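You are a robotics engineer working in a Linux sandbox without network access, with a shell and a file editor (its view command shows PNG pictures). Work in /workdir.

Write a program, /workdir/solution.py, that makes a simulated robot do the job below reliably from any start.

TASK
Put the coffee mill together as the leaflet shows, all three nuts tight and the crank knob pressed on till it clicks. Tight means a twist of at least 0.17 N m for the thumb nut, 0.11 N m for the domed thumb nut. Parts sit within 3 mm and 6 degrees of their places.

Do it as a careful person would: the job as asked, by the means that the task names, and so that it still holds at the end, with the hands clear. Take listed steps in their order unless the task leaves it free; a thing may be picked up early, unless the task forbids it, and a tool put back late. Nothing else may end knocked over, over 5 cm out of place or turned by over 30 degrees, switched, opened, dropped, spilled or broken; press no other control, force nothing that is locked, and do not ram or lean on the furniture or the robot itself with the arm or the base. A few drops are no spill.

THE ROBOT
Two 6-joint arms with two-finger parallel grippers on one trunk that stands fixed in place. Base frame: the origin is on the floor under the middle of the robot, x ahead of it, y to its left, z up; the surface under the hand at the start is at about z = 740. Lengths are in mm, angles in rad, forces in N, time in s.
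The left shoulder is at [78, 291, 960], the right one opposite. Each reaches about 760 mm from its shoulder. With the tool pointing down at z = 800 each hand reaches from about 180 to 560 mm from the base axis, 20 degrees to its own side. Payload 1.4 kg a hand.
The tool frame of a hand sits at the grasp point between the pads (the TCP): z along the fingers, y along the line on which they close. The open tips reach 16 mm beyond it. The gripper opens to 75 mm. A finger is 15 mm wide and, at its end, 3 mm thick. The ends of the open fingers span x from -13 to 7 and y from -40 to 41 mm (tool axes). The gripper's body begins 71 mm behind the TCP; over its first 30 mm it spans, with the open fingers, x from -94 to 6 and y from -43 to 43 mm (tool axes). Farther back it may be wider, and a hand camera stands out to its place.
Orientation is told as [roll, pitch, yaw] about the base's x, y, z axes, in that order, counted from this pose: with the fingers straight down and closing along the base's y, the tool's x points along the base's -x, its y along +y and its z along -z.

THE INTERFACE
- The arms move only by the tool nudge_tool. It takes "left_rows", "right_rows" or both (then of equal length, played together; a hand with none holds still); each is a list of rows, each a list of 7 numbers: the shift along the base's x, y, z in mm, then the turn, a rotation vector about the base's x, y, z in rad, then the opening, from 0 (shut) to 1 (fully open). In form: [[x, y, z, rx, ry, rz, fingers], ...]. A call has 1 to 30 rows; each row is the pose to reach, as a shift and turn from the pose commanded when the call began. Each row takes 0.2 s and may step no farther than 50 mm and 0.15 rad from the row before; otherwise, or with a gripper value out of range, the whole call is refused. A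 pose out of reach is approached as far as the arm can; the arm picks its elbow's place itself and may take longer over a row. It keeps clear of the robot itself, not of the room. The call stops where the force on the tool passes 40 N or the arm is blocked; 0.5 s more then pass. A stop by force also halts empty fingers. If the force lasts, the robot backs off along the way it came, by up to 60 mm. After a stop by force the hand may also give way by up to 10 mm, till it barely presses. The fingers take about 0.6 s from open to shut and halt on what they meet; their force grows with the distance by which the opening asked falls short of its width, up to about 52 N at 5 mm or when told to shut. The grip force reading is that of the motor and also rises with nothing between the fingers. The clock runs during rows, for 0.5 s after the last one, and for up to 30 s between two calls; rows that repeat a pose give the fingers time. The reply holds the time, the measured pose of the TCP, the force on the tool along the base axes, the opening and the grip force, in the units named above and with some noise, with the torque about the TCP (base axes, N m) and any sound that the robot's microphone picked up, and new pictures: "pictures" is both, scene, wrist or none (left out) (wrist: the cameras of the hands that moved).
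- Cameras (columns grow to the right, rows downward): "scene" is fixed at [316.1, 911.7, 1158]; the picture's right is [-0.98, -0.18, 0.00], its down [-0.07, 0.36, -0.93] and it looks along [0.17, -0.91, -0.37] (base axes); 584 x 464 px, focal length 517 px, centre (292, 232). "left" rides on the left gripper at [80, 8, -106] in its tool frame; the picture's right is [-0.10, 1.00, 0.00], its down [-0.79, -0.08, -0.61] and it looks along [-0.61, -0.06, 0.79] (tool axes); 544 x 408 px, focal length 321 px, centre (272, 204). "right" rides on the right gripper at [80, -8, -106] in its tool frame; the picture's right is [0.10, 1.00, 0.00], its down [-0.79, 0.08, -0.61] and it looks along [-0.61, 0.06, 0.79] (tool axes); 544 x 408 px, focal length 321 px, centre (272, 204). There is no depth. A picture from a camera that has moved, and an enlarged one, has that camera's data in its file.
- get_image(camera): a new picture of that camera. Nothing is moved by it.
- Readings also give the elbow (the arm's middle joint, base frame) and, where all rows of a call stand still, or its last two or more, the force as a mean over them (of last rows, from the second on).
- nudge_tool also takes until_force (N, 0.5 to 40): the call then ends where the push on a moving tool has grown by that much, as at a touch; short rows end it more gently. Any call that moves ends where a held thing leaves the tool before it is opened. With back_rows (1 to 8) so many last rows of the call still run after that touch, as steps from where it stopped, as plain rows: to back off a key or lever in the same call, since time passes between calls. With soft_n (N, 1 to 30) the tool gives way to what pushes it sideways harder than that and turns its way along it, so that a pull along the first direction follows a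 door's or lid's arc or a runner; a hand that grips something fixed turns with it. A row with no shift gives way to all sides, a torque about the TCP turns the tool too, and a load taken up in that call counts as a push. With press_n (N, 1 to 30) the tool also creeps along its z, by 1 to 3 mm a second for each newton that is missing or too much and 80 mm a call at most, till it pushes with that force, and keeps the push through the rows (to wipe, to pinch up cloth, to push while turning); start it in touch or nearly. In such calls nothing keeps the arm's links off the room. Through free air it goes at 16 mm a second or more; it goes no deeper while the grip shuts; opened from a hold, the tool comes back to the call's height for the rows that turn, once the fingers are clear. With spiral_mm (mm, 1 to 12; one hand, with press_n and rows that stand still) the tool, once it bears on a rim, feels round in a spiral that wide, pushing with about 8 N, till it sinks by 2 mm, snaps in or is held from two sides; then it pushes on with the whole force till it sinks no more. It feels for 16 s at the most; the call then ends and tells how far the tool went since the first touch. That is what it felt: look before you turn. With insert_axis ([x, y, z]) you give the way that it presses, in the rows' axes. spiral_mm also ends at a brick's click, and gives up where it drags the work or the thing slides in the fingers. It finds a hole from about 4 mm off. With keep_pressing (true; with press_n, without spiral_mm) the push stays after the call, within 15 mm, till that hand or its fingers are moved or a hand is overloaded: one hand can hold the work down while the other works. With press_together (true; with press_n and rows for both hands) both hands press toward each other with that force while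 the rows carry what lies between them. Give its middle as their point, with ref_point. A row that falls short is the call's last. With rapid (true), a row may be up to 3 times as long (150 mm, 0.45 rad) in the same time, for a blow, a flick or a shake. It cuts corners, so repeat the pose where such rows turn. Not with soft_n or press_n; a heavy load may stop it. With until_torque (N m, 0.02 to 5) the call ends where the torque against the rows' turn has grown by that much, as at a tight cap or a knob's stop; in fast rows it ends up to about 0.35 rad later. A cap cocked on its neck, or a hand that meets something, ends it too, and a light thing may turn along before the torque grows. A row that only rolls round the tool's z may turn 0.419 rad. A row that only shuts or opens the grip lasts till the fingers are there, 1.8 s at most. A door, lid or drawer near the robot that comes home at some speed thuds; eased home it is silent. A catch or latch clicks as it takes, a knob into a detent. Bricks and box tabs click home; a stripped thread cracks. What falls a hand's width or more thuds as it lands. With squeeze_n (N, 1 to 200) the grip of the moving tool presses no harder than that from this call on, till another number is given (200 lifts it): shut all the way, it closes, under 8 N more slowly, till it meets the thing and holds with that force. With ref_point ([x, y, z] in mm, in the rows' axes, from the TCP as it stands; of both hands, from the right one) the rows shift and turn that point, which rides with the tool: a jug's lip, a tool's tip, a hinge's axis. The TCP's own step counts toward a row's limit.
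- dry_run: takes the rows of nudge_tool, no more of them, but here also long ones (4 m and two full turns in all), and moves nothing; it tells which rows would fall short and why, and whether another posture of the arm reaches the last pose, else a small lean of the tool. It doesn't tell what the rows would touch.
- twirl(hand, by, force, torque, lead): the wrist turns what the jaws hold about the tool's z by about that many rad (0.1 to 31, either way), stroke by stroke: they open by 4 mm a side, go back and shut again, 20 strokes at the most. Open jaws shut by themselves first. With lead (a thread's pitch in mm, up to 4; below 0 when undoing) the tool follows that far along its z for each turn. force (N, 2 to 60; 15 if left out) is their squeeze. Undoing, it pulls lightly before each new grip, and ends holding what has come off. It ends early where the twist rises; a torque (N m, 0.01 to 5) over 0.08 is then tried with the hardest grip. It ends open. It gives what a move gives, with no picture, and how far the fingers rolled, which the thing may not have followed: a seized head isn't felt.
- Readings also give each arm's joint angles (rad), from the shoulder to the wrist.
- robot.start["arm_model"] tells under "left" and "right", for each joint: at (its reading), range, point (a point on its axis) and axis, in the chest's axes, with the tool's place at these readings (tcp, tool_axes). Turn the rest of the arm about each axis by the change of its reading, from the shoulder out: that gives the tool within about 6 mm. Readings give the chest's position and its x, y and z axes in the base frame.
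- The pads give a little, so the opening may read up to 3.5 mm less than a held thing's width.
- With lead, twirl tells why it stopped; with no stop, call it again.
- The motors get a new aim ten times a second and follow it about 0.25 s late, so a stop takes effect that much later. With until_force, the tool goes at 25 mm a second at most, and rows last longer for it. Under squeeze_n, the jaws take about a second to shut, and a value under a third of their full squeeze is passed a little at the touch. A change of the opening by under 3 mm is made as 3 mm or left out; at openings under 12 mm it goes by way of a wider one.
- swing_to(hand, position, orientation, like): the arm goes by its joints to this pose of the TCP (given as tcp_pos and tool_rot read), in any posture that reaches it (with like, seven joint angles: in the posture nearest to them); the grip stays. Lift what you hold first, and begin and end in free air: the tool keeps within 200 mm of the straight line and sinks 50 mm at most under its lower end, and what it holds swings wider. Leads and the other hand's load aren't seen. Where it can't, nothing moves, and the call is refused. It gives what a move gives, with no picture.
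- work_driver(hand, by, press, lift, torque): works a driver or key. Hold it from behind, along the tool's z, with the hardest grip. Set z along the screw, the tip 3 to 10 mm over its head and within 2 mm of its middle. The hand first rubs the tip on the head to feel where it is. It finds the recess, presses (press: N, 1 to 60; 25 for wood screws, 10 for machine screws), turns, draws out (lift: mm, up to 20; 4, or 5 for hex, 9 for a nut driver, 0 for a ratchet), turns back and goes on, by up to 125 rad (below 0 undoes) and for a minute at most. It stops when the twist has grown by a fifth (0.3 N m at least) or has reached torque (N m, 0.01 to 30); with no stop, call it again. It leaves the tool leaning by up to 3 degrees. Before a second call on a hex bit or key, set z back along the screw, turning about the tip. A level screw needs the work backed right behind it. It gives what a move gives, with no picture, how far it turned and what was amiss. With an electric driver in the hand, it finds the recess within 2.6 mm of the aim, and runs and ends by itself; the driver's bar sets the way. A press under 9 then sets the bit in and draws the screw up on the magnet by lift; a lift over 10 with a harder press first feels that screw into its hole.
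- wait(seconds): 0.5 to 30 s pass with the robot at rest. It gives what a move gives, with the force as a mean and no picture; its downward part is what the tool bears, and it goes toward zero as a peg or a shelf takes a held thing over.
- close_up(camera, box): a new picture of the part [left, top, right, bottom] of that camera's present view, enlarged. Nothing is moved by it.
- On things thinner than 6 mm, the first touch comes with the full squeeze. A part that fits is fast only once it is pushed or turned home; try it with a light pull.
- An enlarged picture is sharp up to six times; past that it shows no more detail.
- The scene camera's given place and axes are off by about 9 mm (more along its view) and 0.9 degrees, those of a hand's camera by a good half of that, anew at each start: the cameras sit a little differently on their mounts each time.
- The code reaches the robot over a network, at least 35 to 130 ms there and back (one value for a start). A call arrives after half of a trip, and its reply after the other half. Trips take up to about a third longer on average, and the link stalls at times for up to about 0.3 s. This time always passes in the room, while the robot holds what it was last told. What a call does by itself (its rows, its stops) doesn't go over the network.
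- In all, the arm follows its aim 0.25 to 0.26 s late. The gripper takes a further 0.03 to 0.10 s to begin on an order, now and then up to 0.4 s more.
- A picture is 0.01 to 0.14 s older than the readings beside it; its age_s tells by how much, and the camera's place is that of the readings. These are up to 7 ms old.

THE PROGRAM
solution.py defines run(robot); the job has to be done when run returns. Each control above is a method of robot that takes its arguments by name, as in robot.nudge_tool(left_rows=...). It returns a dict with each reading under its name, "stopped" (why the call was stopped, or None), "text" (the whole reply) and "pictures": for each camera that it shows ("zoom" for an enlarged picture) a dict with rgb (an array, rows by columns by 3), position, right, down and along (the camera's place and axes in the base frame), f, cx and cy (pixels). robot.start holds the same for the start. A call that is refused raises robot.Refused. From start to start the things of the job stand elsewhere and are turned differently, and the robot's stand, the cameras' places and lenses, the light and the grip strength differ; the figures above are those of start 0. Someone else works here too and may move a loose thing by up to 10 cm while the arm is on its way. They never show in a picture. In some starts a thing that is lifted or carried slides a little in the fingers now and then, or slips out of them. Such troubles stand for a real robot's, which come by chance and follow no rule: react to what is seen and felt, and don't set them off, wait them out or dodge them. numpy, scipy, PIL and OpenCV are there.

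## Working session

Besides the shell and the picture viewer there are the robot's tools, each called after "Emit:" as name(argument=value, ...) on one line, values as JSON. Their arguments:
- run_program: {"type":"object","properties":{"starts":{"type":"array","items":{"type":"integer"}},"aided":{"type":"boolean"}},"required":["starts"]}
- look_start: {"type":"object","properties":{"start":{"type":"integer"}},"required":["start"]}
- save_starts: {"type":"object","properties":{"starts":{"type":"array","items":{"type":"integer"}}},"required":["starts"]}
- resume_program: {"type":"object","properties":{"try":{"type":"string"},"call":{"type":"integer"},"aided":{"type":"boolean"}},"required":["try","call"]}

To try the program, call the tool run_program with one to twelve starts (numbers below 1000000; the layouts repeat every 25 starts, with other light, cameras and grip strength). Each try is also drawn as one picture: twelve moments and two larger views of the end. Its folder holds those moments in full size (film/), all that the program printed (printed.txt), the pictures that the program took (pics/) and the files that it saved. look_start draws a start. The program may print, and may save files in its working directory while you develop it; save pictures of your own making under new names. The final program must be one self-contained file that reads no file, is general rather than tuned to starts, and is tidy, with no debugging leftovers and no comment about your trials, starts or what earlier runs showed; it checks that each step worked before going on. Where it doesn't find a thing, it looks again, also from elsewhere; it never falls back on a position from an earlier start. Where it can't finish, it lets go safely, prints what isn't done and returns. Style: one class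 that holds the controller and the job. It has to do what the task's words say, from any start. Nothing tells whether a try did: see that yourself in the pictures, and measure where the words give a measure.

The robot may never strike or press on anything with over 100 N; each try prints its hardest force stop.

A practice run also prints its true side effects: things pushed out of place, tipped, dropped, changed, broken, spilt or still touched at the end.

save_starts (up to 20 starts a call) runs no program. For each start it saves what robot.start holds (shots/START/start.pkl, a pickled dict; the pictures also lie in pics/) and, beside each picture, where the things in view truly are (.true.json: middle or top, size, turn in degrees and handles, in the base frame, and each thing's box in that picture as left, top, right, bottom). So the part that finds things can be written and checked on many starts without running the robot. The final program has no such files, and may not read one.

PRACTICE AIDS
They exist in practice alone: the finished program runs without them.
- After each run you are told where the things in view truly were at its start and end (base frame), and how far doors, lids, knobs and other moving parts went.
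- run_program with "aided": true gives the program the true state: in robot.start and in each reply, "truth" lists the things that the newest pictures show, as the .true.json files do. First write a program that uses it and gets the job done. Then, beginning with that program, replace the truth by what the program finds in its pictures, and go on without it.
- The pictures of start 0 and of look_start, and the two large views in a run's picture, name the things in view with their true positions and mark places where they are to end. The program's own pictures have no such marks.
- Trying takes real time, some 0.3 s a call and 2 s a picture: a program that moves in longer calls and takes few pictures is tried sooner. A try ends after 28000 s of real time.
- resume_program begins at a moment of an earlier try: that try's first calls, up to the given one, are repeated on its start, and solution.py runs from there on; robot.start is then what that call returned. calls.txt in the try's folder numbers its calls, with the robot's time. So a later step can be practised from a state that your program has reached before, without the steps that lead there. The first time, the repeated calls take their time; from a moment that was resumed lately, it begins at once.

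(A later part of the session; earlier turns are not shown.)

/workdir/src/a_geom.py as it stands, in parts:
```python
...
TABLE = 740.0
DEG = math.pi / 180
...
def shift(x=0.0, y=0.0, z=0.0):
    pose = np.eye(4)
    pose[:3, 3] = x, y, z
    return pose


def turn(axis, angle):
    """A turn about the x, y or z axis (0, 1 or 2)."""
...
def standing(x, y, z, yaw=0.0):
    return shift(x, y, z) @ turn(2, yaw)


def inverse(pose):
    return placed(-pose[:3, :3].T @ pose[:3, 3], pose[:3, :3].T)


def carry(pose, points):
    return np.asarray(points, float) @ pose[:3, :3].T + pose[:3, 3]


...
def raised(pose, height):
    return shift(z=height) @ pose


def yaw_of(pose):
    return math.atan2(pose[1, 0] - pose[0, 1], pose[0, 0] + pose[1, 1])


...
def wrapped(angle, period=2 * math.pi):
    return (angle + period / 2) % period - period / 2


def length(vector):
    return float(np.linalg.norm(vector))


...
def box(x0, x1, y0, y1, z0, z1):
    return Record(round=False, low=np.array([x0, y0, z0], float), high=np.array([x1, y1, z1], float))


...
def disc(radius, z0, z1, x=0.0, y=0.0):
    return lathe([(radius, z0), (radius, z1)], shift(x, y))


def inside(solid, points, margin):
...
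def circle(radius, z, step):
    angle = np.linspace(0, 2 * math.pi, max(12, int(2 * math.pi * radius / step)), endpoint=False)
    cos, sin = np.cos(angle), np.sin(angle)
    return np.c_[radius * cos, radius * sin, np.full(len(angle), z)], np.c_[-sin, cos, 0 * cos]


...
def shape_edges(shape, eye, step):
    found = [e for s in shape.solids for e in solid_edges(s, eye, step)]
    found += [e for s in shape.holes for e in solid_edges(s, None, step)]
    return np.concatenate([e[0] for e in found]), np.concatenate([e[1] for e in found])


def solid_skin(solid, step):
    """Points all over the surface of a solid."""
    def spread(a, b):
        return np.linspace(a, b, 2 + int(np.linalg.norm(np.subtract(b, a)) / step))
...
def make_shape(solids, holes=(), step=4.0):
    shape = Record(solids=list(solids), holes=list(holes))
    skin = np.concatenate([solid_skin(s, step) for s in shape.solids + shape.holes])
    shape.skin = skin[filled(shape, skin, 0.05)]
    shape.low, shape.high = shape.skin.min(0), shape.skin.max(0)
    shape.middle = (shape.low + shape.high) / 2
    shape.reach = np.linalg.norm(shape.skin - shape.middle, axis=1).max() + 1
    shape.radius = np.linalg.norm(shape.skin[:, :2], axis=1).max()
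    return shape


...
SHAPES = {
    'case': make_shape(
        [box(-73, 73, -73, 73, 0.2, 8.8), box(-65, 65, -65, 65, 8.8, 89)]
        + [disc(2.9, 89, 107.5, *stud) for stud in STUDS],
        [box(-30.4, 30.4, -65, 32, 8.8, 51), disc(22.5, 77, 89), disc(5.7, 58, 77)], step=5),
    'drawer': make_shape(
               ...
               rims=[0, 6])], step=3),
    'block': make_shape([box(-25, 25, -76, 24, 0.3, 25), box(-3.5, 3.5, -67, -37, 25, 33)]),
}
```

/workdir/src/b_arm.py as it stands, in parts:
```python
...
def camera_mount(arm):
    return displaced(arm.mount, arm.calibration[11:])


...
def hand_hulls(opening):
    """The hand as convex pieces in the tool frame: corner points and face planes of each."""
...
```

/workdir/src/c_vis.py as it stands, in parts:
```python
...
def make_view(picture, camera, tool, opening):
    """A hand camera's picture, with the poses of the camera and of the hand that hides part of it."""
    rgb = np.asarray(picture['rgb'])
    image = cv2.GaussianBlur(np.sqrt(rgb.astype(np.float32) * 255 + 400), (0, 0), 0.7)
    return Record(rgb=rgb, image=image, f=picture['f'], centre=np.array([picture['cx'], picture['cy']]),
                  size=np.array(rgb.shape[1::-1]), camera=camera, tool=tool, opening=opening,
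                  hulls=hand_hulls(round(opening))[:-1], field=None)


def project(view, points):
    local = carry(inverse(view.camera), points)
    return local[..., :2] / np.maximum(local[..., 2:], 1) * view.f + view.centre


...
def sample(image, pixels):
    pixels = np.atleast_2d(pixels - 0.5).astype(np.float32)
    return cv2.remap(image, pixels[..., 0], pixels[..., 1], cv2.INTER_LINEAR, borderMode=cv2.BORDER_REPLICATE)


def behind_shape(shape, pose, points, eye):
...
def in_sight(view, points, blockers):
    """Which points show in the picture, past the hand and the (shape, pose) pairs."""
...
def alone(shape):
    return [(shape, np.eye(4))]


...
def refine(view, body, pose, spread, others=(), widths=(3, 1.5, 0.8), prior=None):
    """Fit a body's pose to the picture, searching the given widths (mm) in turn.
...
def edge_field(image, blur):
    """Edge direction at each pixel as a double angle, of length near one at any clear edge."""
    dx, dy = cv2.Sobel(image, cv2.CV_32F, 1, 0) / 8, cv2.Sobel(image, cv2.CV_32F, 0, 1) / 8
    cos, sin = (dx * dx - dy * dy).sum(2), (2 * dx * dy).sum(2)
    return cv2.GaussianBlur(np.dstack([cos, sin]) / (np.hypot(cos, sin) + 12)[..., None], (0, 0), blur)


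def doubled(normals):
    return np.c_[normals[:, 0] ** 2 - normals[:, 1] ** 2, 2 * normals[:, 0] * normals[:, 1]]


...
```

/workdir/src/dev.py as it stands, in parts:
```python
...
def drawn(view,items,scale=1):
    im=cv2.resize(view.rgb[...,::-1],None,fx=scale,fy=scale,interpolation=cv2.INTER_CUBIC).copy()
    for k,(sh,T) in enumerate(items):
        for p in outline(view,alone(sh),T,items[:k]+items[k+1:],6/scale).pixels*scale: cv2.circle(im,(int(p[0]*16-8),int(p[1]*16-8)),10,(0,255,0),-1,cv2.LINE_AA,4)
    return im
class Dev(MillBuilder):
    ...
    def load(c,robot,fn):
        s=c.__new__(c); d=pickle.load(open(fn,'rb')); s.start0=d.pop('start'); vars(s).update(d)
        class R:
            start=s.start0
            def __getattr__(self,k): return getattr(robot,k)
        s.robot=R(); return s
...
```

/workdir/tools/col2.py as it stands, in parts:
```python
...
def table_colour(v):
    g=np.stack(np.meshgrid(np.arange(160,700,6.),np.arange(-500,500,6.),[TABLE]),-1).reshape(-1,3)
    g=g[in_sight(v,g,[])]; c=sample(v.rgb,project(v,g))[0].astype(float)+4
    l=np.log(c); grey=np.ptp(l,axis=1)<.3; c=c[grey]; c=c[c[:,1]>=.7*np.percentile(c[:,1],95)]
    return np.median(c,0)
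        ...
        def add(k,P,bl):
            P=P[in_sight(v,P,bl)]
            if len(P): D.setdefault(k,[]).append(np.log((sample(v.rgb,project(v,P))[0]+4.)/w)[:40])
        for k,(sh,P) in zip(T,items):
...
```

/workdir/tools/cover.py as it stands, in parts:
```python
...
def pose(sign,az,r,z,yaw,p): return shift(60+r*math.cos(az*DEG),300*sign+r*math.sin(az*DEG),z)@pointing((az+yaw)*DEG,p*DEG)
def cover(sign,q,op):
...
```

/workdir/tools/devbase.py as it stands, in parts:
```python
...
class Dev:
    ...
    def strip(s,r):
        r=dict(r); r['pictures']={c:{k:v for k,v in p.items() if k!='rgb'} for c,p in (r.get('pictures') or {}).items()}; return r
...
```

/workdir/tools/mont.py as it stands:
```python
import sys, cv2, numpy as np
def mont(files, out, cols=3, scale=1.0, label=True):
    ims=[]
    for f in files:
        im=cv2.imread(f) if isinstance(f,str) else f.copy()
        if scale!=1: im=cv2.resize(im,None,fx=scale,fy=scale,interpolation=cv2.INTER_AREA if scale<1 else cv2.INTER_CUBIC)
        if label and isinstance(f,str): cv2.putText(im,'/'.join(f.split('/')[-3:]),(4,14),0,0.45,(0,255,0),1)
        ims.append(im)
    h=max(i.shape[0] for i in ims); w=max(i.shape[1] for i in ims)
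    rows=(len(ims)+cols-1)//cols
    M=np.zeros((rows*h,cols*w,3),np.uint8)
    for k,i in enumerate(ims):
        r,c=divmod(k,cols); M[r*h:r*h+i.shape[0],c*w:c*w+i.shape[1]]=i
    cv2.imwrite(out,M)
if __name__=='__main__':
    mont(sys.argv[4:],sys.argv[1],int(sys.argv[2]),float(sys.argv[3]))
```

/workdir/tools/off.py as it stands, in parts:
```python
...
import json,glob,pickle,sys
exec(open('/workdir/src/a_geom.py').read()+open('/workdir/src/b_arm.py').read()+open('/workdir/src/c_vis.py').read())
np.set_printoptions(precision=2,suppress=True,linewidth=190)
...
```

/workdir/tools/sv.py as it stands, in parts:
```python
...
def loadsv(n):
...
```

```bash
cd /workdir/tools && sed -i 's/project(v,g))\[0\]/project(v,g))[:,0]/; s/project(v,P))\[0\]/project(v,P))[:,0]/' col2.py && python3 col2.py
```

```text
100 [[201, 198, 186], [196, 189, 184], [195, 190, 181], [144, 143, 140]]
101 [[191, 177, 167], [197, 183, 176], [190, 177, 169], [207, 205, 209]]
102 [[136, 130, 126], [137, 129, 128], [159, 149, 146], [165, 162, 158]]
104 [[164, 155, 152], [160, 150, 147], [158, 150, 147], [136, 137, 136]]
106 [[163, 151, 139], [155, 143, 130], [142, 130, 121], [166, 158, 150]]
107 [[164, 162, 162], [161, 155, 158], [158, 155, 156], [180, 178, 179]]
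109 [[177, 177, 175], [173, 168, 170], [166, 165, 162], [177, 167, 169]]
111 [[175, 183, 189], [174, 178, 190], [172, 179, 186], [173, 175, 176]]
case     3146 r-g [0.09 0.26 0.33 0.41 0.6 ] b-g [-0.73 -0.42 -0.3  -0.17  0.07] g [-2.01 -1.14 -0.81 -0.54 -0.21]
drawer   2891 r-g [0.15 0.3  0.42 0.53 0.72] b-g [-1.03 -0.68 -0.48 -0.26 -0.06] g [-2.47 -1.81 -1.4  -0.97 -0.48]
ring     2809 r-g [-0.06 -0.02  0.01  0.05  0.12] b-g [-0.24 -0.06  0.01  0.06  0.16] g [-2.31 -1.77 -1.33 -1.02 -0.65]
hopper   2608 r-g [0.5  0.8  1.03 1.23 1.5 ] b-g [-0.45 -0.24 -0.16 -0.09  0.09] g [-2.48 -1.96 -1.46 -1.18 -0.81]
lid      2646 r-g [0.03 0.18 0.27 0.31 0.5 ] b-g [-1.94 -1.33 -1.08 -0.63 -0.3 ] g [-1.77 -0.73 -0.47 -0.21  0.23]
bush     2095 r-g [-0.84 -0.52 -0.38 -0.27 -0.12] b-g [0.29 0.44 0.54 0.68 0.93] g [-2.25 -1.62 -1.13 -0.76 -0.45]
wheel    2524 r-g [-0.06 -0.03 -0.01  0.02  0.12] b-g [-0.13  0.02  0.07  0.13  0.19] g [-2.34 -1.26 -0.99 -0.77 -0.48]
crank    2098 r-g [-0.06 -0.03 -0.01  0.02  0.08] b-g [-0.24 -0.08 -0.    0.03  0.08] g [-1.14 -0.45 -0.17  0.08  0.31]
nut      4372 r-g [0.02 0.18 0.25 0.33 0.69] b-g [-1.95 -1.2  -0.92 -0.62 -0.19] g [-2.34 -1.08 -0.69 -0.43  0.16]
dome     2390 r-g [-0.05 -0.02  0.01  0.03  0.08] b-g [-0.14 -0.05 -0.01  0.05  0.11] g [-0.69 -0.5  -0.33 -0.09  0.27]
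knob     2445 r-g [0.01 0.09 0.16 0.23 0.31] b-g [-0.31 -0.15 -0.08  0.01  0.15] g [-1.54 -1.28 -1.05 -0.76 -0.35]
table    3555 r-g [-0.03 -0.01  0.01  0.02  0.07] b-g [-0.1  -0.04 -0.01  0.01  0.04] g [-0.52 -0.22 -0.07  0.03  0.13]
spindle  2410 r-g [-0.02  0.02  0.07  0.15  0.35] b-g [-0.33 -0.11 -0.04  0.    0.07] g [-1.98 -1.41 -0.82 -0.46 -0.16]
washer   1060 r-g [0.04 0.09 0.14 0.24 0.31] b-g [-1.16 -0.73 -0.54 -0.39 -0.19] g [-0.77 -0.44 -0.15  0.1   0.27]
block    2518 r-g [0.08 0.17 0.26 0.33 0.4 ] b-g [-0.47 -0.3  -0.16 -0.02  0.08] g [-1.39 -1.03 -0.75 -0.52 -0.27]
```

```bash
cd /workdir/tools && cat > geo.py <<'EOF'
from sv import *
n=int(sys.argv[1]); s,views,T,pegs=loadsv(n); c=pickle.load(open(f'/workdir/viz/cal{n}.pkl','rb'))
for v,(cam,tool) in zip(views,c['cams']): v.camera,v.tool=inverse(c['M'])@cam,inverse(c['M'])@tool
print(sorted({tuple(p) for p in pegs}))
X0,Yp=min(p[0] for p in pegs),max(p[1] for p in pegs)
rack=make_shape([box(-30,270,-69,25,.3,20)]+[disc(6,20,100,42*i,-44*j) for i in range(5) for j in range(2)]+[disc(6,20,140,240,-44*j) for j in range(2)])
P=shift(X0,Yp,740)
lf=make_shape([box(0,3,0,400,0,300)],step=30); Q=shift(X0+315,Yp+110,740)@turn(1,30*DEG)
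ims=[drawn(views[i],[(rack,P),(lf,Q)],1.7) for i in map(int,sys.argv[2:])]
mont(ims,'/workdir/viz/m.jpg',2)
EOF
python3 geo.py 100 6 8 9 10
```

```text
[(365.0, -199.0, 790.0), (365.0, -155.0, 790.0), (407.0, -199.0, 790.0)]
```

View /workdir/viz/m.jpg

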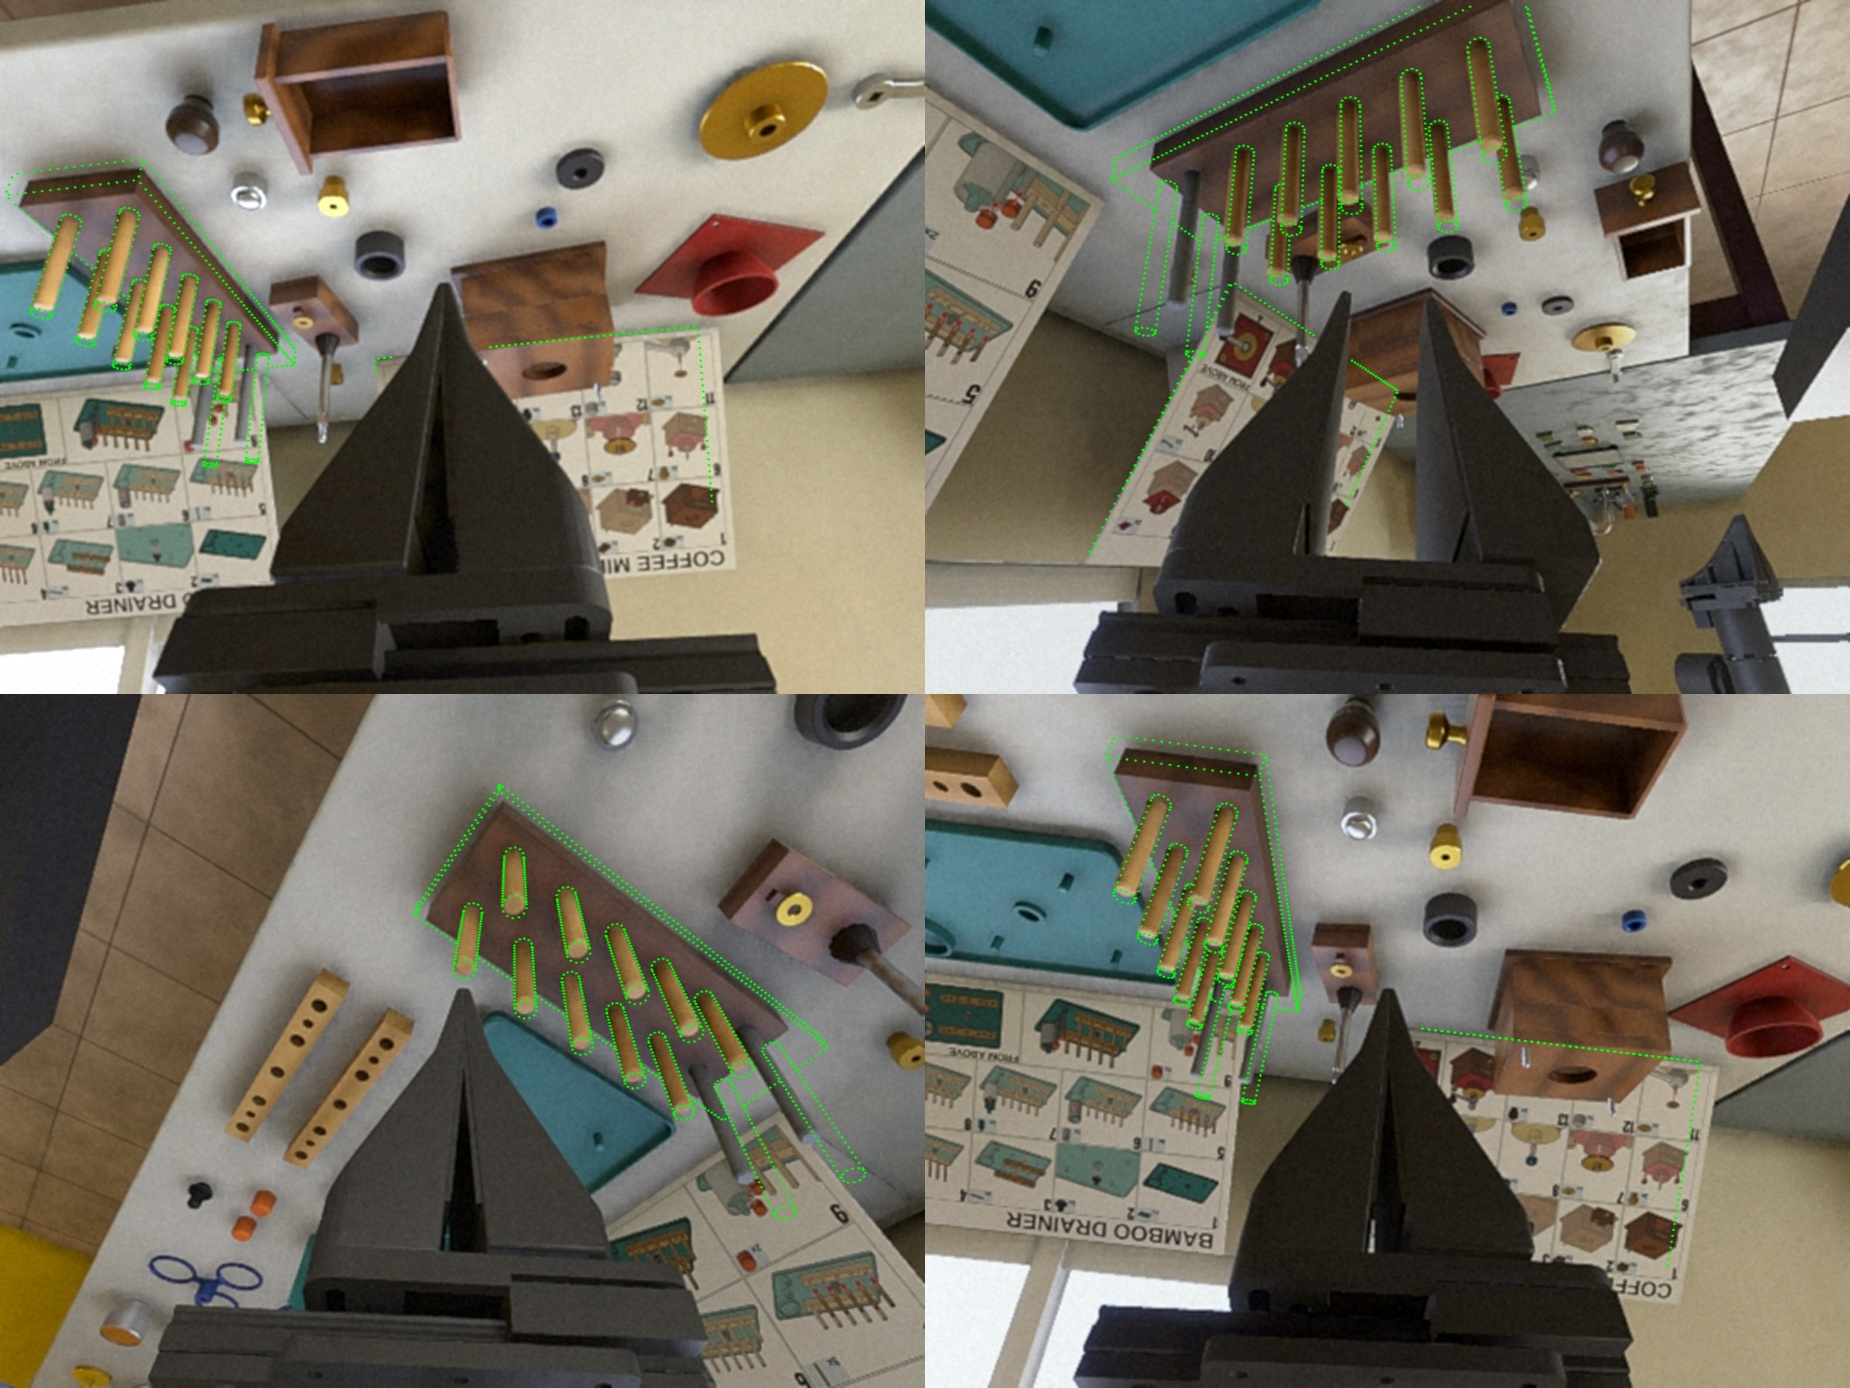

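```bash
cd /workdir && python3 - <<'EOF'
s=open('src/a_geom.py').read()
s=s.replace("""    'block': make_shape([box(-25, 25, -76, 24, 0.3, 25), box(-3.5, 3.5, -67, -37, 25, 33)]),
""","""    'block': make_shape([box(-25, 25, -76, 24, 0.3, 25), box(-3.5, 3.5, -67, -37, 25, 33)]),
    'rack': make_shape(
        [box(-127, 127, -44, 44, 0.3, 20)] + [disc(6, 20, 125 if x > 100 else 98, x, y)
                                              for x in range(-105, 106, 42) for y in (-22, 22)], step=7),
""")
open('src/a_geom.py','w').write(s)
EOF
cat > src/c_wfind.py <<'EOF'


# ---------------------------------------------------------------- searching the table

CELL = 2.0
WHOLE_TABLE = np.array([(130.0, -420.0), (790.0, 560.0)])
# Colours against the table's, as logarithms of red / green, blue / green and green: mean and spread.
RED = ((1.05, -0.17, -1.5), (0.3, 0.25, 0.8))
BRASS = ((0.25, -1.1, -0.6), (0.17, 0.4, 0.7))
BLUE = ((-0.42, 0.58, -1.2), (0.25, 0.22, 0.7))
BLACK = ((0.0, 0.03, -1.4), (0.07, 0.14, 0.45))
STEEL = ((0.0, 0.0, -0.3), (0.07, 0.14, 0.7))
WOOD = ((0.36, -0.35, -1.2), (0.16, 0.35, 0.7))
DARK_WOOD = ((0.19, -0.08, -1.1), (0.08, 0.16, 0.4))
# For each kind of thing: its colour, and into how many like sectors it divides as seen from above (0: round).
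LOOKS = {'lid': (BRASS, 0), 'hopper': (RED, 4), 'case': (WOOD, 4), 'rack': (WOOD, 2), 'drawer': (WOOD, 1),
         'block': (WOOD, 1), 'ring': (BLACK, 0), 'wheel': (BLACK, 0), 'knob': (DARK_WOOD, 0),
         'nut': (BRASS, 0), 'bush': (BLUE, 0), 'crank': (STEEL, 1), 'dome': (STEEL, 0), 'washer': (BRASS, 0)}


def uncovered(view, blockers):
    """A mask of the pixels that neither the hand nor the (shape, pose) pairs cover."""
    mask = np.pad(np.ones(view.size[::-1] - 4, np.uint8), 2)
    pieces = [carry(view.tool, hull.corners) for hull in view.hulls[:-1]]
    pieces += [carry(pose, solid_skin(solid, 12)) for shape, pose in blockers for solid in shape.solids]
    for piece in pieces:
        piece = piece[carry(inverse(view.camera), piece)[:, 2] > 10]
        if len(piece):
            cv2.fillConvexPoly(mask, cv2.convexHull(project(view, piece).astype(np.int32)), 0)
    return cv2.erode(mask, np.ones((5, 5), np.uint8)).astype(np.float32)


def plan_grid(area, z, cell=CELL):
    return np.dstack(np.broadcast_arrays(*np.meshgrid(*[np.arange(*span, cell) for span in area.T]), z))


def tints(view):
    """The picture's colours against the table's, which is the commonest light grey on its level."""
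    logs = np.log(view.rgb.astype(np.float32) + 4)
    pixels = project(view, plan_grid(WHOLE_TABLE, TABLE, 8))
    seen = sample(logs, pixels)[sample(uncovered(view, ()), pixels) > 0.5]
    grey = seen[np.ptp(seen, axis=1) < 0.3]
    if len(grey) > 20:
        logs -= np.median(grey[grey[:, 1] > np.percentile(grey[:, 1], 95) - 0.35], axis=0)
    return np.dstack([logs[..., 0] - logs[..., 1], logs[..., 2] - logs[..., 1], logs[..., 1]])


def colour_match(view, colour):
    miss = (((tints(view) - np.float32(colour[0])) / np.float32(colour[1])) ** 2).sum(2)
    return 1 / (1 + (miss / 4) ** 2)


@functools.lru_cache(maxsize=None)
def top_pattern(kind):
    """What a thing shows from above, height by height: level edges with their normals, and its bulk."""
    shape = SHAPES[kind]
    points, directions = shape_edges(shape, None, CELL)
    keep = (np.abs(directions[:, 2]) < 0.01) & (points[:, 2] > 2)
    keep &= ~behind_shape(shape, np.eye(4), points, shape.middle + (0, 0, 1e5))
    points, directions = points[keep], directions[keep]
    levels = []
    while len(points) > 0.15 * keep.sum():
        z = max(np.unique(points[:, 2]), key=lambda z: (np.abs(points[:, 2] - z) < 1).sum())
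        here = np.abs(points[:, 2] - z) < 1
        grid = plan_grid(np.array([shape.low[:2], shape.high[:2]]), z - 1.5, 1.5).reshape(-1, 3)
        bulk = grid[np.any([inside(solid, grid, -1) for solid in shape.solids], axis=0)]
        levels.append(Record(z=z, edge=points[here] - shape.middle, bulk=bulk - shape.middle,
                             normals=directions[here][:, [1, 0, 2]] * (-1, 1, 0)))
        points, directions = points[~here], directions[~here]
    return levels


def plan_layer(views, masks, matches, grid):
    """The views' mean on a level grid: edge directions in two channels, colour match in the third."""
    total, weights = 0, 0.35
    for view, mask, match in zip(views, masks, matches):
        pixels = project(view, grid)
        nearness = np.minimum(1, 400 ** 2 / ((grid - view.camera[:3, 3]) ** 2).sum(2))
        weight = (sample(mask, pixels) * nearness)[..., None].astype(np.float32)
        total = total + weight * np.dstack([edge_field(sample(view.image, pixels), 0.6), sample(match, pixels)])
        weights = weights + weight
    return total / weights


def stencil(level, yaw, reach, edge_count, bulk_count):
    """The weights that sum a plan layer over one level of a thing's pattern."""
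    def cells(points):
        return tuple(np.round(carry(turn(2, yaw), points)[:, 1::-1] / CELL).astype(int).T + reach)
    kernel = np.zeros((2 * reach + 1, 2 * reach + 1, 3), np.float32)
    np.add.at(kernel[..., :2], cells(level.edge), doubled(carry(turn(2, yaw), level.normals)) / edge_count)
    np.add.at(kernel[..., 2], cells(level.bulk), 0.6 / bulk_count)
    return kernel


def vote(views, kind, blockers=(), area=WHOLE_TABLE, z=TABLE, count=3):
    """The likeliest places of a thing that stands upright with its middle in the area: (score, pose) pairs."""
    shape, levels, (colour, sectors) = SHAPES[kind], top_pattern(kind), LOOKS[kind]
    radius = np.linalg.norm((shape.skin - shape.middle)[:, :2], axis=1).max()
    reach = int(radius / CELL) + 2
    masks, matches = [uncovered(view, blockers) for view in views], [colour_match(view, colour) for view in views]
    wider = area + np.array([[-reach], [reach]]) * CELL
    layers = [plan_layer(views, masks, matches, plan_grid(wider, z + level.z)) for level in levels]
    counts = sum(len(level.edge) for level in levels), sum(len(level.bulk) for level in levels)
    yaws = np.arange(0, 2 * math.pi / sectors, 5 / radius) if sectors else [0.0]
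    scores = np.array([sum(cv2.matchTemplate(layer, stencil(level, yaw, reach, *counts), cv2.TM_CCORR)
                           for level, layer in zip(levels, layers)) for yaw in yaws])
    best, found = scores.max(0), []
    for _ in range(count):
        _, score, _, (i, j) = cv2.minMaxLoc(best)
        middle = standing(*area[0] + CELL * np.array([i, j]), z, yaws[scores[:, j, i].argmax()])
        found.append((score, middle @ shift(*-shape.middle[:2])))
        cv2.circle(best, (i, j), reach, -1, -1)
    return found
EOF
cat > tools/t1.py <<'EOF'
from sv import *
for n in map(int,sys.argv[1:]):
    s,views,T,pegs=loadsv(n); c=pickle.load(open(f'/workdir/viz/cal{n}.pkl','rb'))
    for v,(cam,tool) in zip(views,c['cams']): v.camera,v.tool=inverse(c['M'])@cam,inverse(c['M'])@tool
    bl=[]; out=[]; t0=time.time()
    for k in 'lid hopper case rack drawer block ring wheel knob nut nut bush crank dome'.split():
        f=vote(views,k,bl); P=f[0][1]
        tr=[T[q] for q in (k,k+'2') if q in T]
        e=min((length(P[:2,3]-Q[:2,3]),wrapped(yaw_of(P)-yaw_of(Q),2*math.pi/LOOKS[k][1])/DEG if LOOKS[k][1] else 0) for Q in tr) if tr else (0,0)
        out.append(f'{k} {f[0][0]:.2f}/{f[1][0]:.2f}'+(f' ERR {e[0]:.0f},{e[1]:.0f}' if e[0]>4 or abs(e[1])>4 else '')); bl.append((SHAPES[k],P))
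        if k=='block': bl+=[(SHAPES['spindle'],raised(P,8)),(SHAPES['washer'],P@shift(0,-52,33))]
    print(n,' '.join(out),round(time.time()-t0))
EOF
cd tools; export OMP_NUM_THREADS=1 OPENBLAS_NUM_THREADS=1; (python3 t1.py 100 101 102 104 > ../viz/a.txt 2>&1 & python3 t1.py 106 107 109 111; wait; cat ../viz/a.txt)
```

```text
106 lid 1.17/0.45 hopper 1.09/0.38 case 0.90/0.50 rack 0.63/0.36 drawer 1.01/0.59 block 0.79/0.53 ring 1.12/0.54 wheel 1.13/0.54 knob 0.75/0.56 nut 1.02/0.92 nut 0.92/0.44 bush 1.21/0.48 crank 0.93/0.82 dome 0.87/0.81 ERR 519,0 34
107 lid 1.21/0.44 hopper 1.12/0.33 case 0.85/0.41 rack 0.69/0.38 drawer 1.05/0.57 block 0.80/0.61 ring 1.17/0.52 wheel 1.14/0.52 knob 0.76/0.57 nut 1.09/0.91 nut 0.91/0.54 bush 1.07/0.50 crank 0.95/0.80 dome 0.85/0.79 ERR 268,0 33
109 lid 1.20/0.42 hopper 1.02/0.37 case 0.86/0.53 rack 0.67/0.50 drawer 1.03/0.56 block 0.80/0.60 ring 1.14/0.54 wheel 1.14/0.50 knob 0.74/0.57 nut 0.85/0.78 nut 0.78/0.63 bush 1.13/0.60 crank 0.96/0.83 dome 0.82/0.73 ERR 264,0 32
111 lid 1.20/0.46 hopper 1.12/0.33 case 0.91/0.50 rack 0.69/0.42 drawer 1.01/0.57 block 0.79/0.61 ring 1.17/0.55 wheel 1.11/0.55 knob 0.82/0.59 nut 1.04/0.92 nut 0.92/0.56 bush 0.80/0.64 crank 0.91/0.82 dome 0.89/0.82 ERR 26,0 31
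100 lid 1.19/0.43 hopper 1.11/0.30 case 0.79/0.43 rack 0.69/0.47 drawer 1.06/0.52 block 0.66/0.62 ERR 51,179 ring 1.07/0.60 wheel 1.23/0.56 knob 0.72/0.58 nut 0.97/0.61 nut 0.61/0.58 ERR 327,0 bush 1.14/0.75 crank 0.85/0.83 ERR 5,-3 dome 0.89/0.83 34
101 lid 1.15/0.43 hopper 1.04/0.33 case 0.83/0.54 rack 0.63/0.49 drawer 1.01/0.62 block 0.82/0.58 ring 1.09/0.54 wheel 1.13/0.50 knob 0.67/0.47 nut 0.92/0.65 nut 0.65/0.58 bush 1.01/0.61 crank 0.93/0.81 dome 0.79/0.78 ERR 330,0 33
102 lid 1.17/0.44 hopper 1.11/0.36 case 0.81/0.51 rack 0.73/0.39 drawer 0.99/0.56 block 0.78/0.55 ring 1.10/0.54 wheel 0.59/0.55 knob 0.92/0.55 nut 0.97/0.84 nut 0.84/0.51 bush 0.98/0.61 crank 0.96/0.79 dome 0.76/0.71 32
104 lid 1.19/0.55 hopper 1.09/0.34 case 0.88/0.43 rack 0.68/0.38 drawer 0.97/0.62 block 0.87/0.54 ring 1.05/0.54 wheel 1.12/0.52 knob 0.83/0.53 nut 1.04/0.92 nut 0.92/0.54 bush 0.82/0.50 crank 0.88/0.82 dome 0.79/0.78 ERR 26,0 31
```

```bash
cd /workdir/tools && cat > t2.py <<'EOF'
from sv import *
kind=sys.argv[1]; R=int(sys.argv[2]); rows=[]
for n in map(int,sys.argv[3:]):
    s,views,T,pegs=loadsv(n); c=pickle.load(open(f'/workdir/viz/cal{n}.pkl','rb')); row=[]
    for v,(cam,tool) in zip(views,c['cams']):
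        v.camera,v.tool=inverse(c['M'])@cam,inverse(c['M'])@tool
        p=carry(T[kind],SHAPES[kind.strip('2')].middle)
        if in_sight(v,p[None],[])[0]:
            u=project(v,p); k=v.f/length(p-v.camera[:3,3]); w=max(4,int(R*k))
            row.append(cv2.resize(cv2.getRectSubPix(v.rgb[...,::-1].copy(),(2*w,2*w),tuple(map(float,u-.5))),(130,130),interpolation=cv2.INTER_CUBIC))
    rows+=(row+[np.zeros((130,130,3),np.uint8)]*12)[:11]
mont(rows,'/workdir/viz/m.jpg',11)
EOF
python3 t2.py dome 30 100 101 102 104 106 107 109 111
```

```text
(no output)
```

View /workdir/viz/m.jpg

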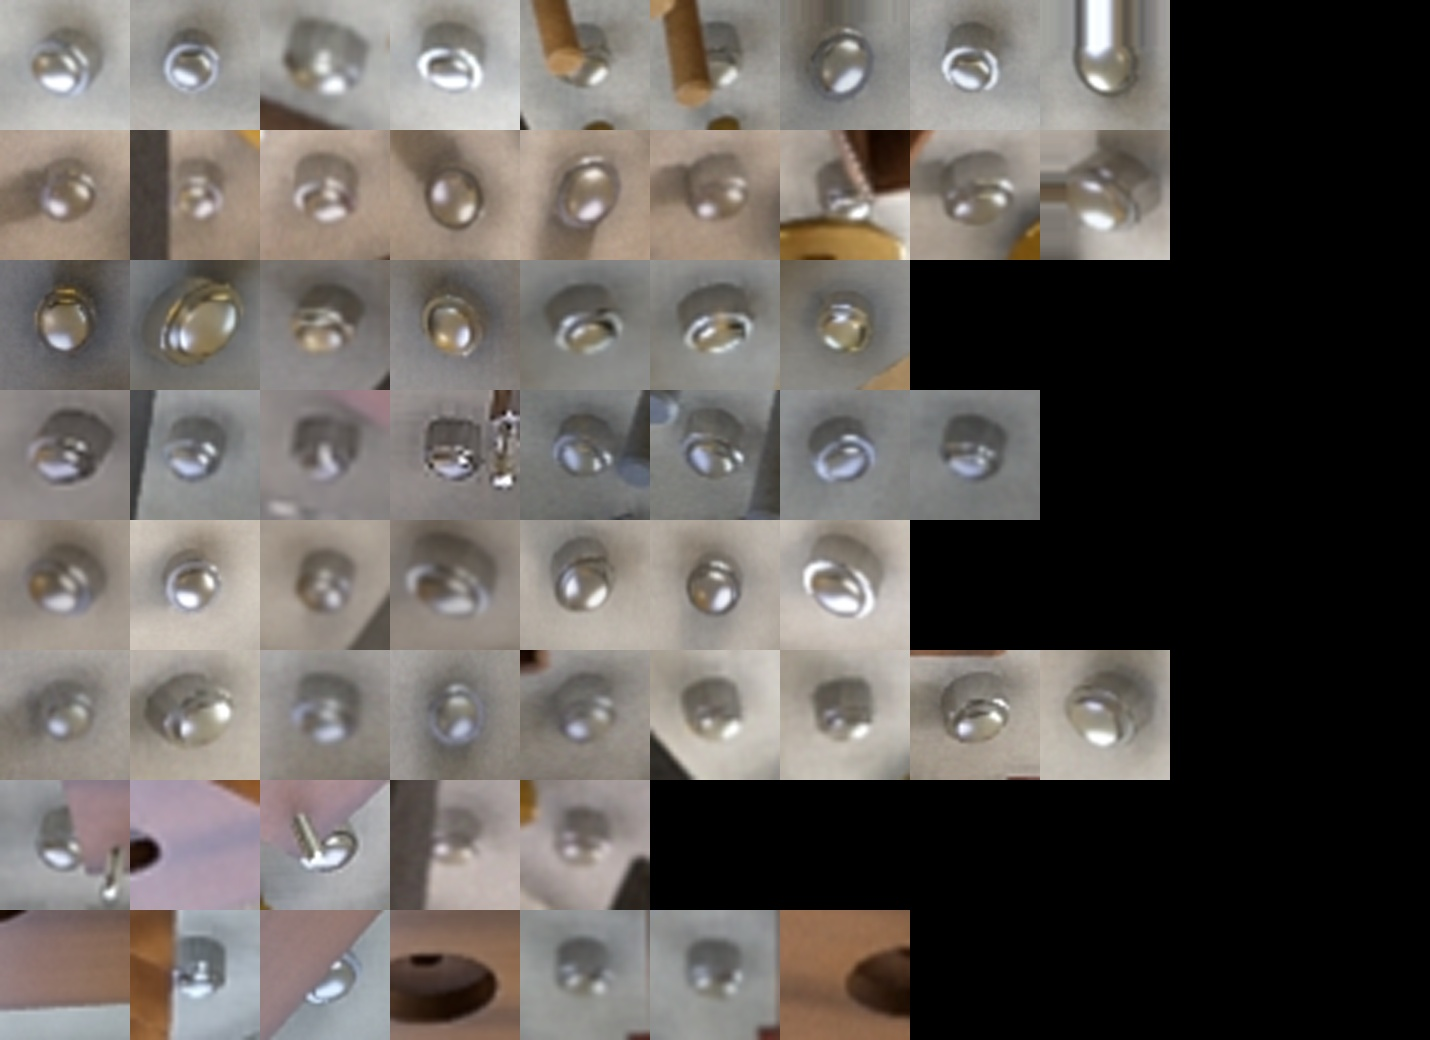

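```bash
cd /workdir && python3 - <<'EOF'
s=open('src/a_geom.py').read()
s=s.replace("""    shape.low, shape.high = shape.skin""","""    shape.pieces = [points[ConvexHull(points).vertices] for points in (solid_skin(s, 6) for s in shape.solids)]
    shape.low, shape.high = shape.skin""")
open('src/a_geom.py','w').write(s)
s=open('src/c_vis.py').read()
s=s.replace("hulls=hand_hulls(round(opening))[:-1], field=None)","hulls=hand_hulls(round(opening))[:-1], field=None, tints=None)")
open('src/c_vis.py','w').write(s)
s=open('src/c_wfind.py').read()
a=s.index("def uncovered")
s=s[:a]+'''def uncovered(view, blockers):
    """A mask of the pixels that neither the hand nor the (shape, pose) pairs cover."""
    mask = np.pad(np.ones(view.size[::-1] - 4, np.uint8), 2)
    pieces = [carry(view.tool, hull.corners) for hull in view.hulls[:-1]]
    for piece in pieces + [carry(pose, piece) for shape, pose in blockers for piece in shape.pieces]:
        piece = piece[carry(inverse(view.camera), piece)[:, 2] > 10]
        if len(piece):
            cv2.fillConvexPoly(mask, cv2.convexHull(project(view, piece).astype(np.int32)), 0)
    return cv2.erode(mask, np.ones((5, 5), np.uint8)).astype(np.float32)


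def level_grid(area, z, cell):
    return np.dstack(np.broadcast_arrays(*np.meshgrid(*[np.arange(*span, cell) for span in area.T]), z))


def tints(view):
    """The picture's colours against the table's, which is the commonest light grey on its level."""
    logs = np.log(view.rgb.astype(np.float32) + 4)
    pixels = project(view, level_grid(WHOLE_TABLE, TABLE, 8))
    seen = sample(logs, pixels)[sample(uncovered(view, ()), pixels) > 0.5]
    grey = seen[np.ptp(seen, axis=1) < 0.3]
    if len(grey) > 20:
        logs -= np.median(grey[grey[:, 1] > np.percentile(grey[:, 1], 95) - 0.35], axis=0)
    return np.dstack([logs[..., 0] - logs[..., 1], logs[..., 2] - logs[..., 1], logs[..., 1]])


def colour_match(view, colour):
    """How well each pixel fits a colour; steel is as grey as the table, and is told by its glints."""
    if view.tints is None:
        view.tints = tints(view)
    match = 1 / (1 + (((view.tints - np.float32(colour[0])) / np.float32(colour[1])) ** 2 @ np.float32([0.25] * 3)) ** 2)
    if colour is STEEL:
        light = cv2.GaussianBlur(view.tints[..., 2], (0, 0), 0.8)
        contrast = cv2.morphologyEx(light, cv2.MORPH_GRADIENT, np.ones((5, 5), np.uint8))
        match *= np.clip(contrast / 0.25 - 0.4, 0, 1)
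    return match


@functools.lru_cache(maxsize=None)
def top_pattern(kind):
    """What a thing shows from above, height by height: level edges, its bulk and the moat round it."""
    def some(points, count):
        return points[np.random.default_rng(0).permutation(len(points))[:count]]
    shape = SHAPES[kind]
    points, directions = shape_edges(shape, None, max(2.0, shape.reach / 9))
    keep = (np.abs(directions[:, 2]) < 0.01) & (points[:, 2] > 2)
    keep &= ~behind_shape(shape, np.eye(4), points, shape.middle + (0, 0, 1e5))
    points, directions, levels = points[keep], directions[keep], []
    while len(points) > 0.15 * keep.sum():
        z = max(np.unique(points[:, 2]), key=lambda z: (np.abs(points[:, 2] - z) < 1).sum())
        here = np.abs(points[:, 2] - z) < 1
        grid = level_grid(np.array([shape.low[:2] - 16, shape.high[:2] + 16]), z - 1.5, 1.5).reshape(-1, 3)
        bulk = np.any([inside(solid, grid, -1) for solid in shape.solids], axis=0)
        gap = cKDTree(shape.skin[:, :2]).query(grid[:, :2])[0]
        levels.append(Record(z=z, edge=points[here], normals=directions[here][:, [1, 0, 2]] * (-1, 1, 0),
                             bulk=some(grid[bulk], 24), moat=some(grid[(gap > 10) & (gap < 16)], 24)))
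        points, directions = points[~here], directions[~here]
    return levels


def plan_layer(views, masks, matches, area, z):
    """The views' mean on a level grid, in three planes: two for edge directions, one for the colour."""
    grid = level_grid(area, z, CELL).astype(np.float32)
    total, weights = 0, 0.35
    for view, mask, match in zip(views, masks, matches):
        local = cv2.transform(grid, inverse(view.camera)[:3])
        depth = np.maximum(local[..., 2], 1)
        pixels = np.dstack([local[..., i] / depth * float(view.f) + float(view.centre[i]) for i in (0, 1)])
        weight = sample(mask, pixels) * np.minimum(1, (350 / depth) ** 2)
        field = edge_field(sample(view.image, pixels), 0.6)
        total = total + weight * np.array([field[..., 0], field[..., 1], sample(match, pixels)])
        weights = weights + weight
    return total / weights


def pattern_scores(levels, layers, pose, reach):
    """How well the pattern, turned about the pose's origin, fits at each cell that is `reach` from the rim."""
    rows, columns = np.array(layers[0].shape[1:]) - 2 * reach
    scores = np.zeros((rows, columns), np.float32)
    edge_count = sum(len(level.edge) for level in levels)
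    for level, layer in zip(levels, layers):
        directions = doubled(level.normals @ pose[:3, :3].T) / edge_count
        share = len(level.edge) / edge_count / 24
        for plane, points, weights in ((0, level.edge, directions[:, 0]), (1, level.edge, directions[:, 1]),
                                       (2, level.bulk, 0.6 * share), (2, level.moat, -0.5 * share)):
            cells = np.round(carry(pose, points)[:, :2] / CELL).astype(int) + reach
            for (i, j), weight in zip(cells, np.broadcast_to(weights, len(cells))):
                cv2.scaleAdd(layer[plane, j:j + rows, i:i + columns], weight, scores, scores)
    return scores


def vote(views, kind, blockers=(), area=WHOLE_TABLE, z=TABLE, count=3):
    """The likeliest places of a thing that stands upright with its middle in the area: (score, pose) pairs."""
    shape, levels, (colour, sectors) = SHAPES[kind], top_pattern(kind), LOOKS[kind]
    radius = np.linalg.norm((shape.skin - shape.middle)[:, :2], axis=1).max()
    reach = int((radius + 18) / CELL)
    masks, matches = [uncovered(view, blockers) for view in views], [colour_match(view, colour) for view in views]
    wider = area + np.array([[-reach], [reach]]) * CELL
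    layers = [plan_layer(views, masks, matches, wider, z + level.z) for level in levels]
    poses = [turn(2, yaw) @ shift(*-shape.middle[:2])
             for yaw in (np.arange(0, 2 * math.pi / sectors, 6 / radius) if sectors else [0.0])]
    scores = np.array([pattern_scores(levels, layers, pose, reach) for pose in poses])
    best, found = scores.max(0), []
    for _ in range(count):
        _, score, _, (i, j) = cv2.minMaxLoc(best)
        found.append((score, shift(*area[0] + CELL * np.array([i, j]), z) @ poses[scores[:, j, i].argmax()]))
        cv2.circle(best, (i, j), int(radius / CELL) + 3, -1, -1)
    return found
'''
open('src/c_wfind.py','w').write(s)
EOF
cd tools; export OMP_NUM_THREADS=1 OPENBLAS_NUM_THREADS=1; (python3 t1.py 100 101 102 104 > ../viz/a.txt 2>&1 & python3 t1.py 106 107 109 111; wait; cat ../viz/a.txt)
```

```text
106 lid 1.09/0.37 hopper 0.89/0.29 case 0.57/0.21 rack 0.33/0.23 drawer 0.88/0.45 block 0.62/0.40 ring 0.96/0.44 wheel 1.04/0.45 knob 0.65/0.46 nut 0.96/0.83 nut 0.83/0.34 bush 1.16/0.45 crank 0.57/0.45 dome 0.73/0.54 11
107 lid 1.16/0.35 hopper 0.94/0.27 case 0.51/0.21 rack 0.38/0.22 drawer 0.89/0.42 block 0.63/0.46 ring 1.03/0.41 wheel 1.06/0.46 knob 0.70/0.49 nut 1.03/0.82 nut 0.82/0.47 bush 1.01/0.46 crank 0.58/0.48 ERR 79,178 dome 0.62/0.53 11
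109 lid 1.13/0.34 hopper 0.83/0.28 case 0.55/0.24 rack 0.34/0.23 drawer 0.85/0.39 block 0.55/0.53 ring 0.97/0.38 wheel 1.07/0.43 knob 0.64/0.52 nut 0.77/0.68 nut 0.68/0.48 bush 1.07/0.56 crank 0.66/0.53 dome 0.55/0.45 ERR 4,0 11
111 lid 1.11/0.37 hopper 0.97/0.26 case 0.61/0.22 rack 0.39/0.25 drawer 0.89/0.41 block 0.60/0.48 ERR 51,-179 ring 1.04/0.38 wheel 1.03/0.46 knob 0.77/0.49 nut 0.98/0.81 nut 0.81/0.48 bush 0.71/0.43 crank 0.59/0.50 dome 0.62/0.50 ERR 26,0 10
100 lid 1.12/0.35 hopper 0.90/0.22 case 0.47/0.22 rack 0.35/0.22 drawer 0.90/0.39 block 0.52/0.51 ERR 329,79 ring 0.91/0.50 wheel 1.17/0.42 knob 0.67/0.48 nut 0.89/0.57 nut 0.57/0.48 bush 1.10/0.62 crank 0.57/0.53 dome 0.83/0.55 11
101 lid 1.07/0.34 hopper 0.87/0.26 case 0.49/0.26 rack 0.30/0.23 drawer 0.86/0.36 block 0.62/0.36 ring 0.93/0.44 wheel 1.06/0.41 knob 0.60/0.34 nut 0.84/0.54 nut 0.54/0.45 bush 0.95/0.57 crank 0.68/0.43 dome 0.64/0.47 11
102 lid 1.09/0.34 hopper 0.99/0.27 case 0.45/0.24 rack 0.44/0.24 drawer 0.80/0.41 block 0.61/0.40 ring 0.97/0.42 wheel 0.48/0.47 knob 0.82/0.48 nut 0.89/0.76 nut 0.76/0.42 bush 0.94/0.54 crank 0.69/0.42 dome 0.64/0.58 11
104 lid 1.11/0.48 hopper 0.89/0.28 case 0.54/0.24 rack 0.37/0.24 drawer 0.82/0.42 block 0.67/0.40 ring 0.83/0.39 wheel 1.08/0.39 knob 0.73/0.43 nut 0.98/0.82 nut 0.82/0.41 bush 0.74/0.45 crank 0.52/0.45 ERR 89,177 dome 0.64/0.48 10
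```

```bash
cd /workdir/tools && cat > t3.py <<'EOF'
from sv import *
R={}
for n in map(int,sys.argv[1:]):
    s,views,T,pegs=loadsv(n); t0=time.time(); cnt=[]
    for v in views:
        sh=v.shot; a=sh.arm; v.camera=v.tool@camera_mount(a); c=0
        for k in 'lid hopper ring wheel drawer bush'.split():
            sc,P=vote([v],k,count=1)[0]
            f=refine(v,alone(SHAPES[k]),P,[15,15,15,.05,.05,.08],(),(5,3,2))
            e=length(P[:2,3]-T[k][:2,3]) if k in T else 0
            R.setdefault(k,[]).append((sc,f.support,f.count,e)); c+=e<60 and sc>.45
        cnt.append(int(c))
    print(n,cnt,round(time.time()-t0))
for k,r in R.items():
    r=np.array(r); g=r[r[:,3]<60]; b=r[r[:,3]>=60]
    print(k,'good',len(g),'score',np.percentile(g[:,0],[0,25,50,100]),'sup',np.percentile(g[:,1],[0,25,50]),'err',np.percentile(g[:,3],[50,90,100]).round(),'| bad',len(b),b[np.argsort(-b[:,0])[:4]][:,:2].tolist().__repr__()[:0],[tuple(x) for x in b[np.argsort(-b[:,0])[:4]][:,:2].round(2).tolist()])
EOF
export OMP_NUM_THREADS=1 OPENBLAS_NUM_THREADS=1; (python3 t3.py 100 101 103 105 > ../viz/a.txt 2>&1 & python3 t3.py 108 110 109 111; wait; cat ../viz/a.txt)
```

```text
108 [3, 2, 2, 4, 2, 2, 5, 2, 1, 1, 3, 2] 15
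110 [3, 3, 1, 1, 2, 1, 1, 2, 2, 2, 2, 1] 16
109 [5, 2, 1, 5, 2, 2, 5, 2, 2, 1, 5, 4] 16
111 [2, 3, 0, 3, 2, 4, 3, 3, 3, 1, 2, 3] 16
lid good 22 score [0.3  0.67 0.82 1.01] sup [0.51 0.83 0.89] err [15. 29. 38.] | bad 26  [(0.64, 0.81), (0.61, 0.67), (0.49, 0.51), (0.47, 0.53)]
hopper good 21 score [0.25 0.34 0.49 0.94] sup [0.33 0.51 0.76] err [22. 48. 53.] | bad 27  [(0.32, 0.27), (0.32, 0.49), (0.32, 0.32), (0.31, 0.26)]
ring good 19 score [0.42 0.6  0.7  0.86] sup [0.32 0.79 0.85] err [22. 46. 54.] | bad 29  [(0.88, 0.53), (0.86, 0.49), (0.83, 0.4), (0.82, 0.51)]
wheel good 25 score [0.45 0.67 0.72 0.99] sup [0.66 0.9  0.92] err [19. 38. 44.] | bad 23  [(0.76, 0.4), (0.74, 0.65), (0.72, 0.68), (0.66, 0.53)]
drawer good 27 score [0.35 0.51 0.56 0.92] sup [0.32 0.6  0.73] err [23. 51. 56.] | bad 21  [(0.52, 0.49), (0.5, 0.35), (0.49, 0.53), (0.49, 0.47)]
bush good 19 score [0.51 0.65 0.74 0.95] sup [0.46 0.62 0.71] err [18. 36. 57.] | bad 29  [(0.64, 0.46), (0.57, 0.6), (0.57, 0.55), (0.57, 0.57)]
100 [4, 3, 3, 4, 4, 3, 4, 1, 2, 0, 2, 2] 15
101 [5, 1, 1, 5, 2, 1, 5, 2, 2, 3, 5, 1] 16
103 [3, 0, 3, 3, 4, 2, 4, 1, 1, 0, 1, 2] 16
105 [5, 1, 2, 4, 4, 3, 4, 1, 2, 1, 3, 1] 17
lid good 23 score [0.38 0.63 0.71 0.99] sup [0.47 0.81 0.87] err [21. 43. 49.] | bad 25  [(0.42, 0.51), (0.41, 0.48), (0.37, 0.37), (0.37, 0.45)]
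hopper good 15 score [0.26 0.44 0.51 0.76] sup [0.43 0.58 0.73] err [29. 45. 53.] | bad 33  [(0.33, 0.45), (0.31, 0.28), (0.3, 0.49), (0.3, 0.3)]
ring good 15 score [0.35 0.51 0.64 0.83] sup [0.29 0.5  0.81] err [24. 39. 41.] | bad 33  [(0.87, 0.49), (0.86, 0.43), (0.86, 0.35), (0.85, 0.51)]
wheel good 30 score [0.45 0.66 0.77 1.01] sup [0.44 0.87 0.91] err [29. 48. 57.] | bad 18  [(0.71, 0.74), (0.68, 0.69), (0.59, 0.38), (0.52, 0.3)]
drawer good 27 score [0.37 0.55 0.62 0.84] sup [0.32 0.64 0.77] err [19. 33. 45.] | bad 21  [(0.56, 0.45), (0.53, 0.44), (0.52, 0.36), (0.47, 0.37)]
bush good 22 score [0.51 0.68 0.73 0.99] sup [0.51 0.68 0.74] err [20. 50. 57.] | bad 26  [(0.59, 0.56), (0.56, 0.76), (0.54, 0.29), (0.54, 0.54)]
```

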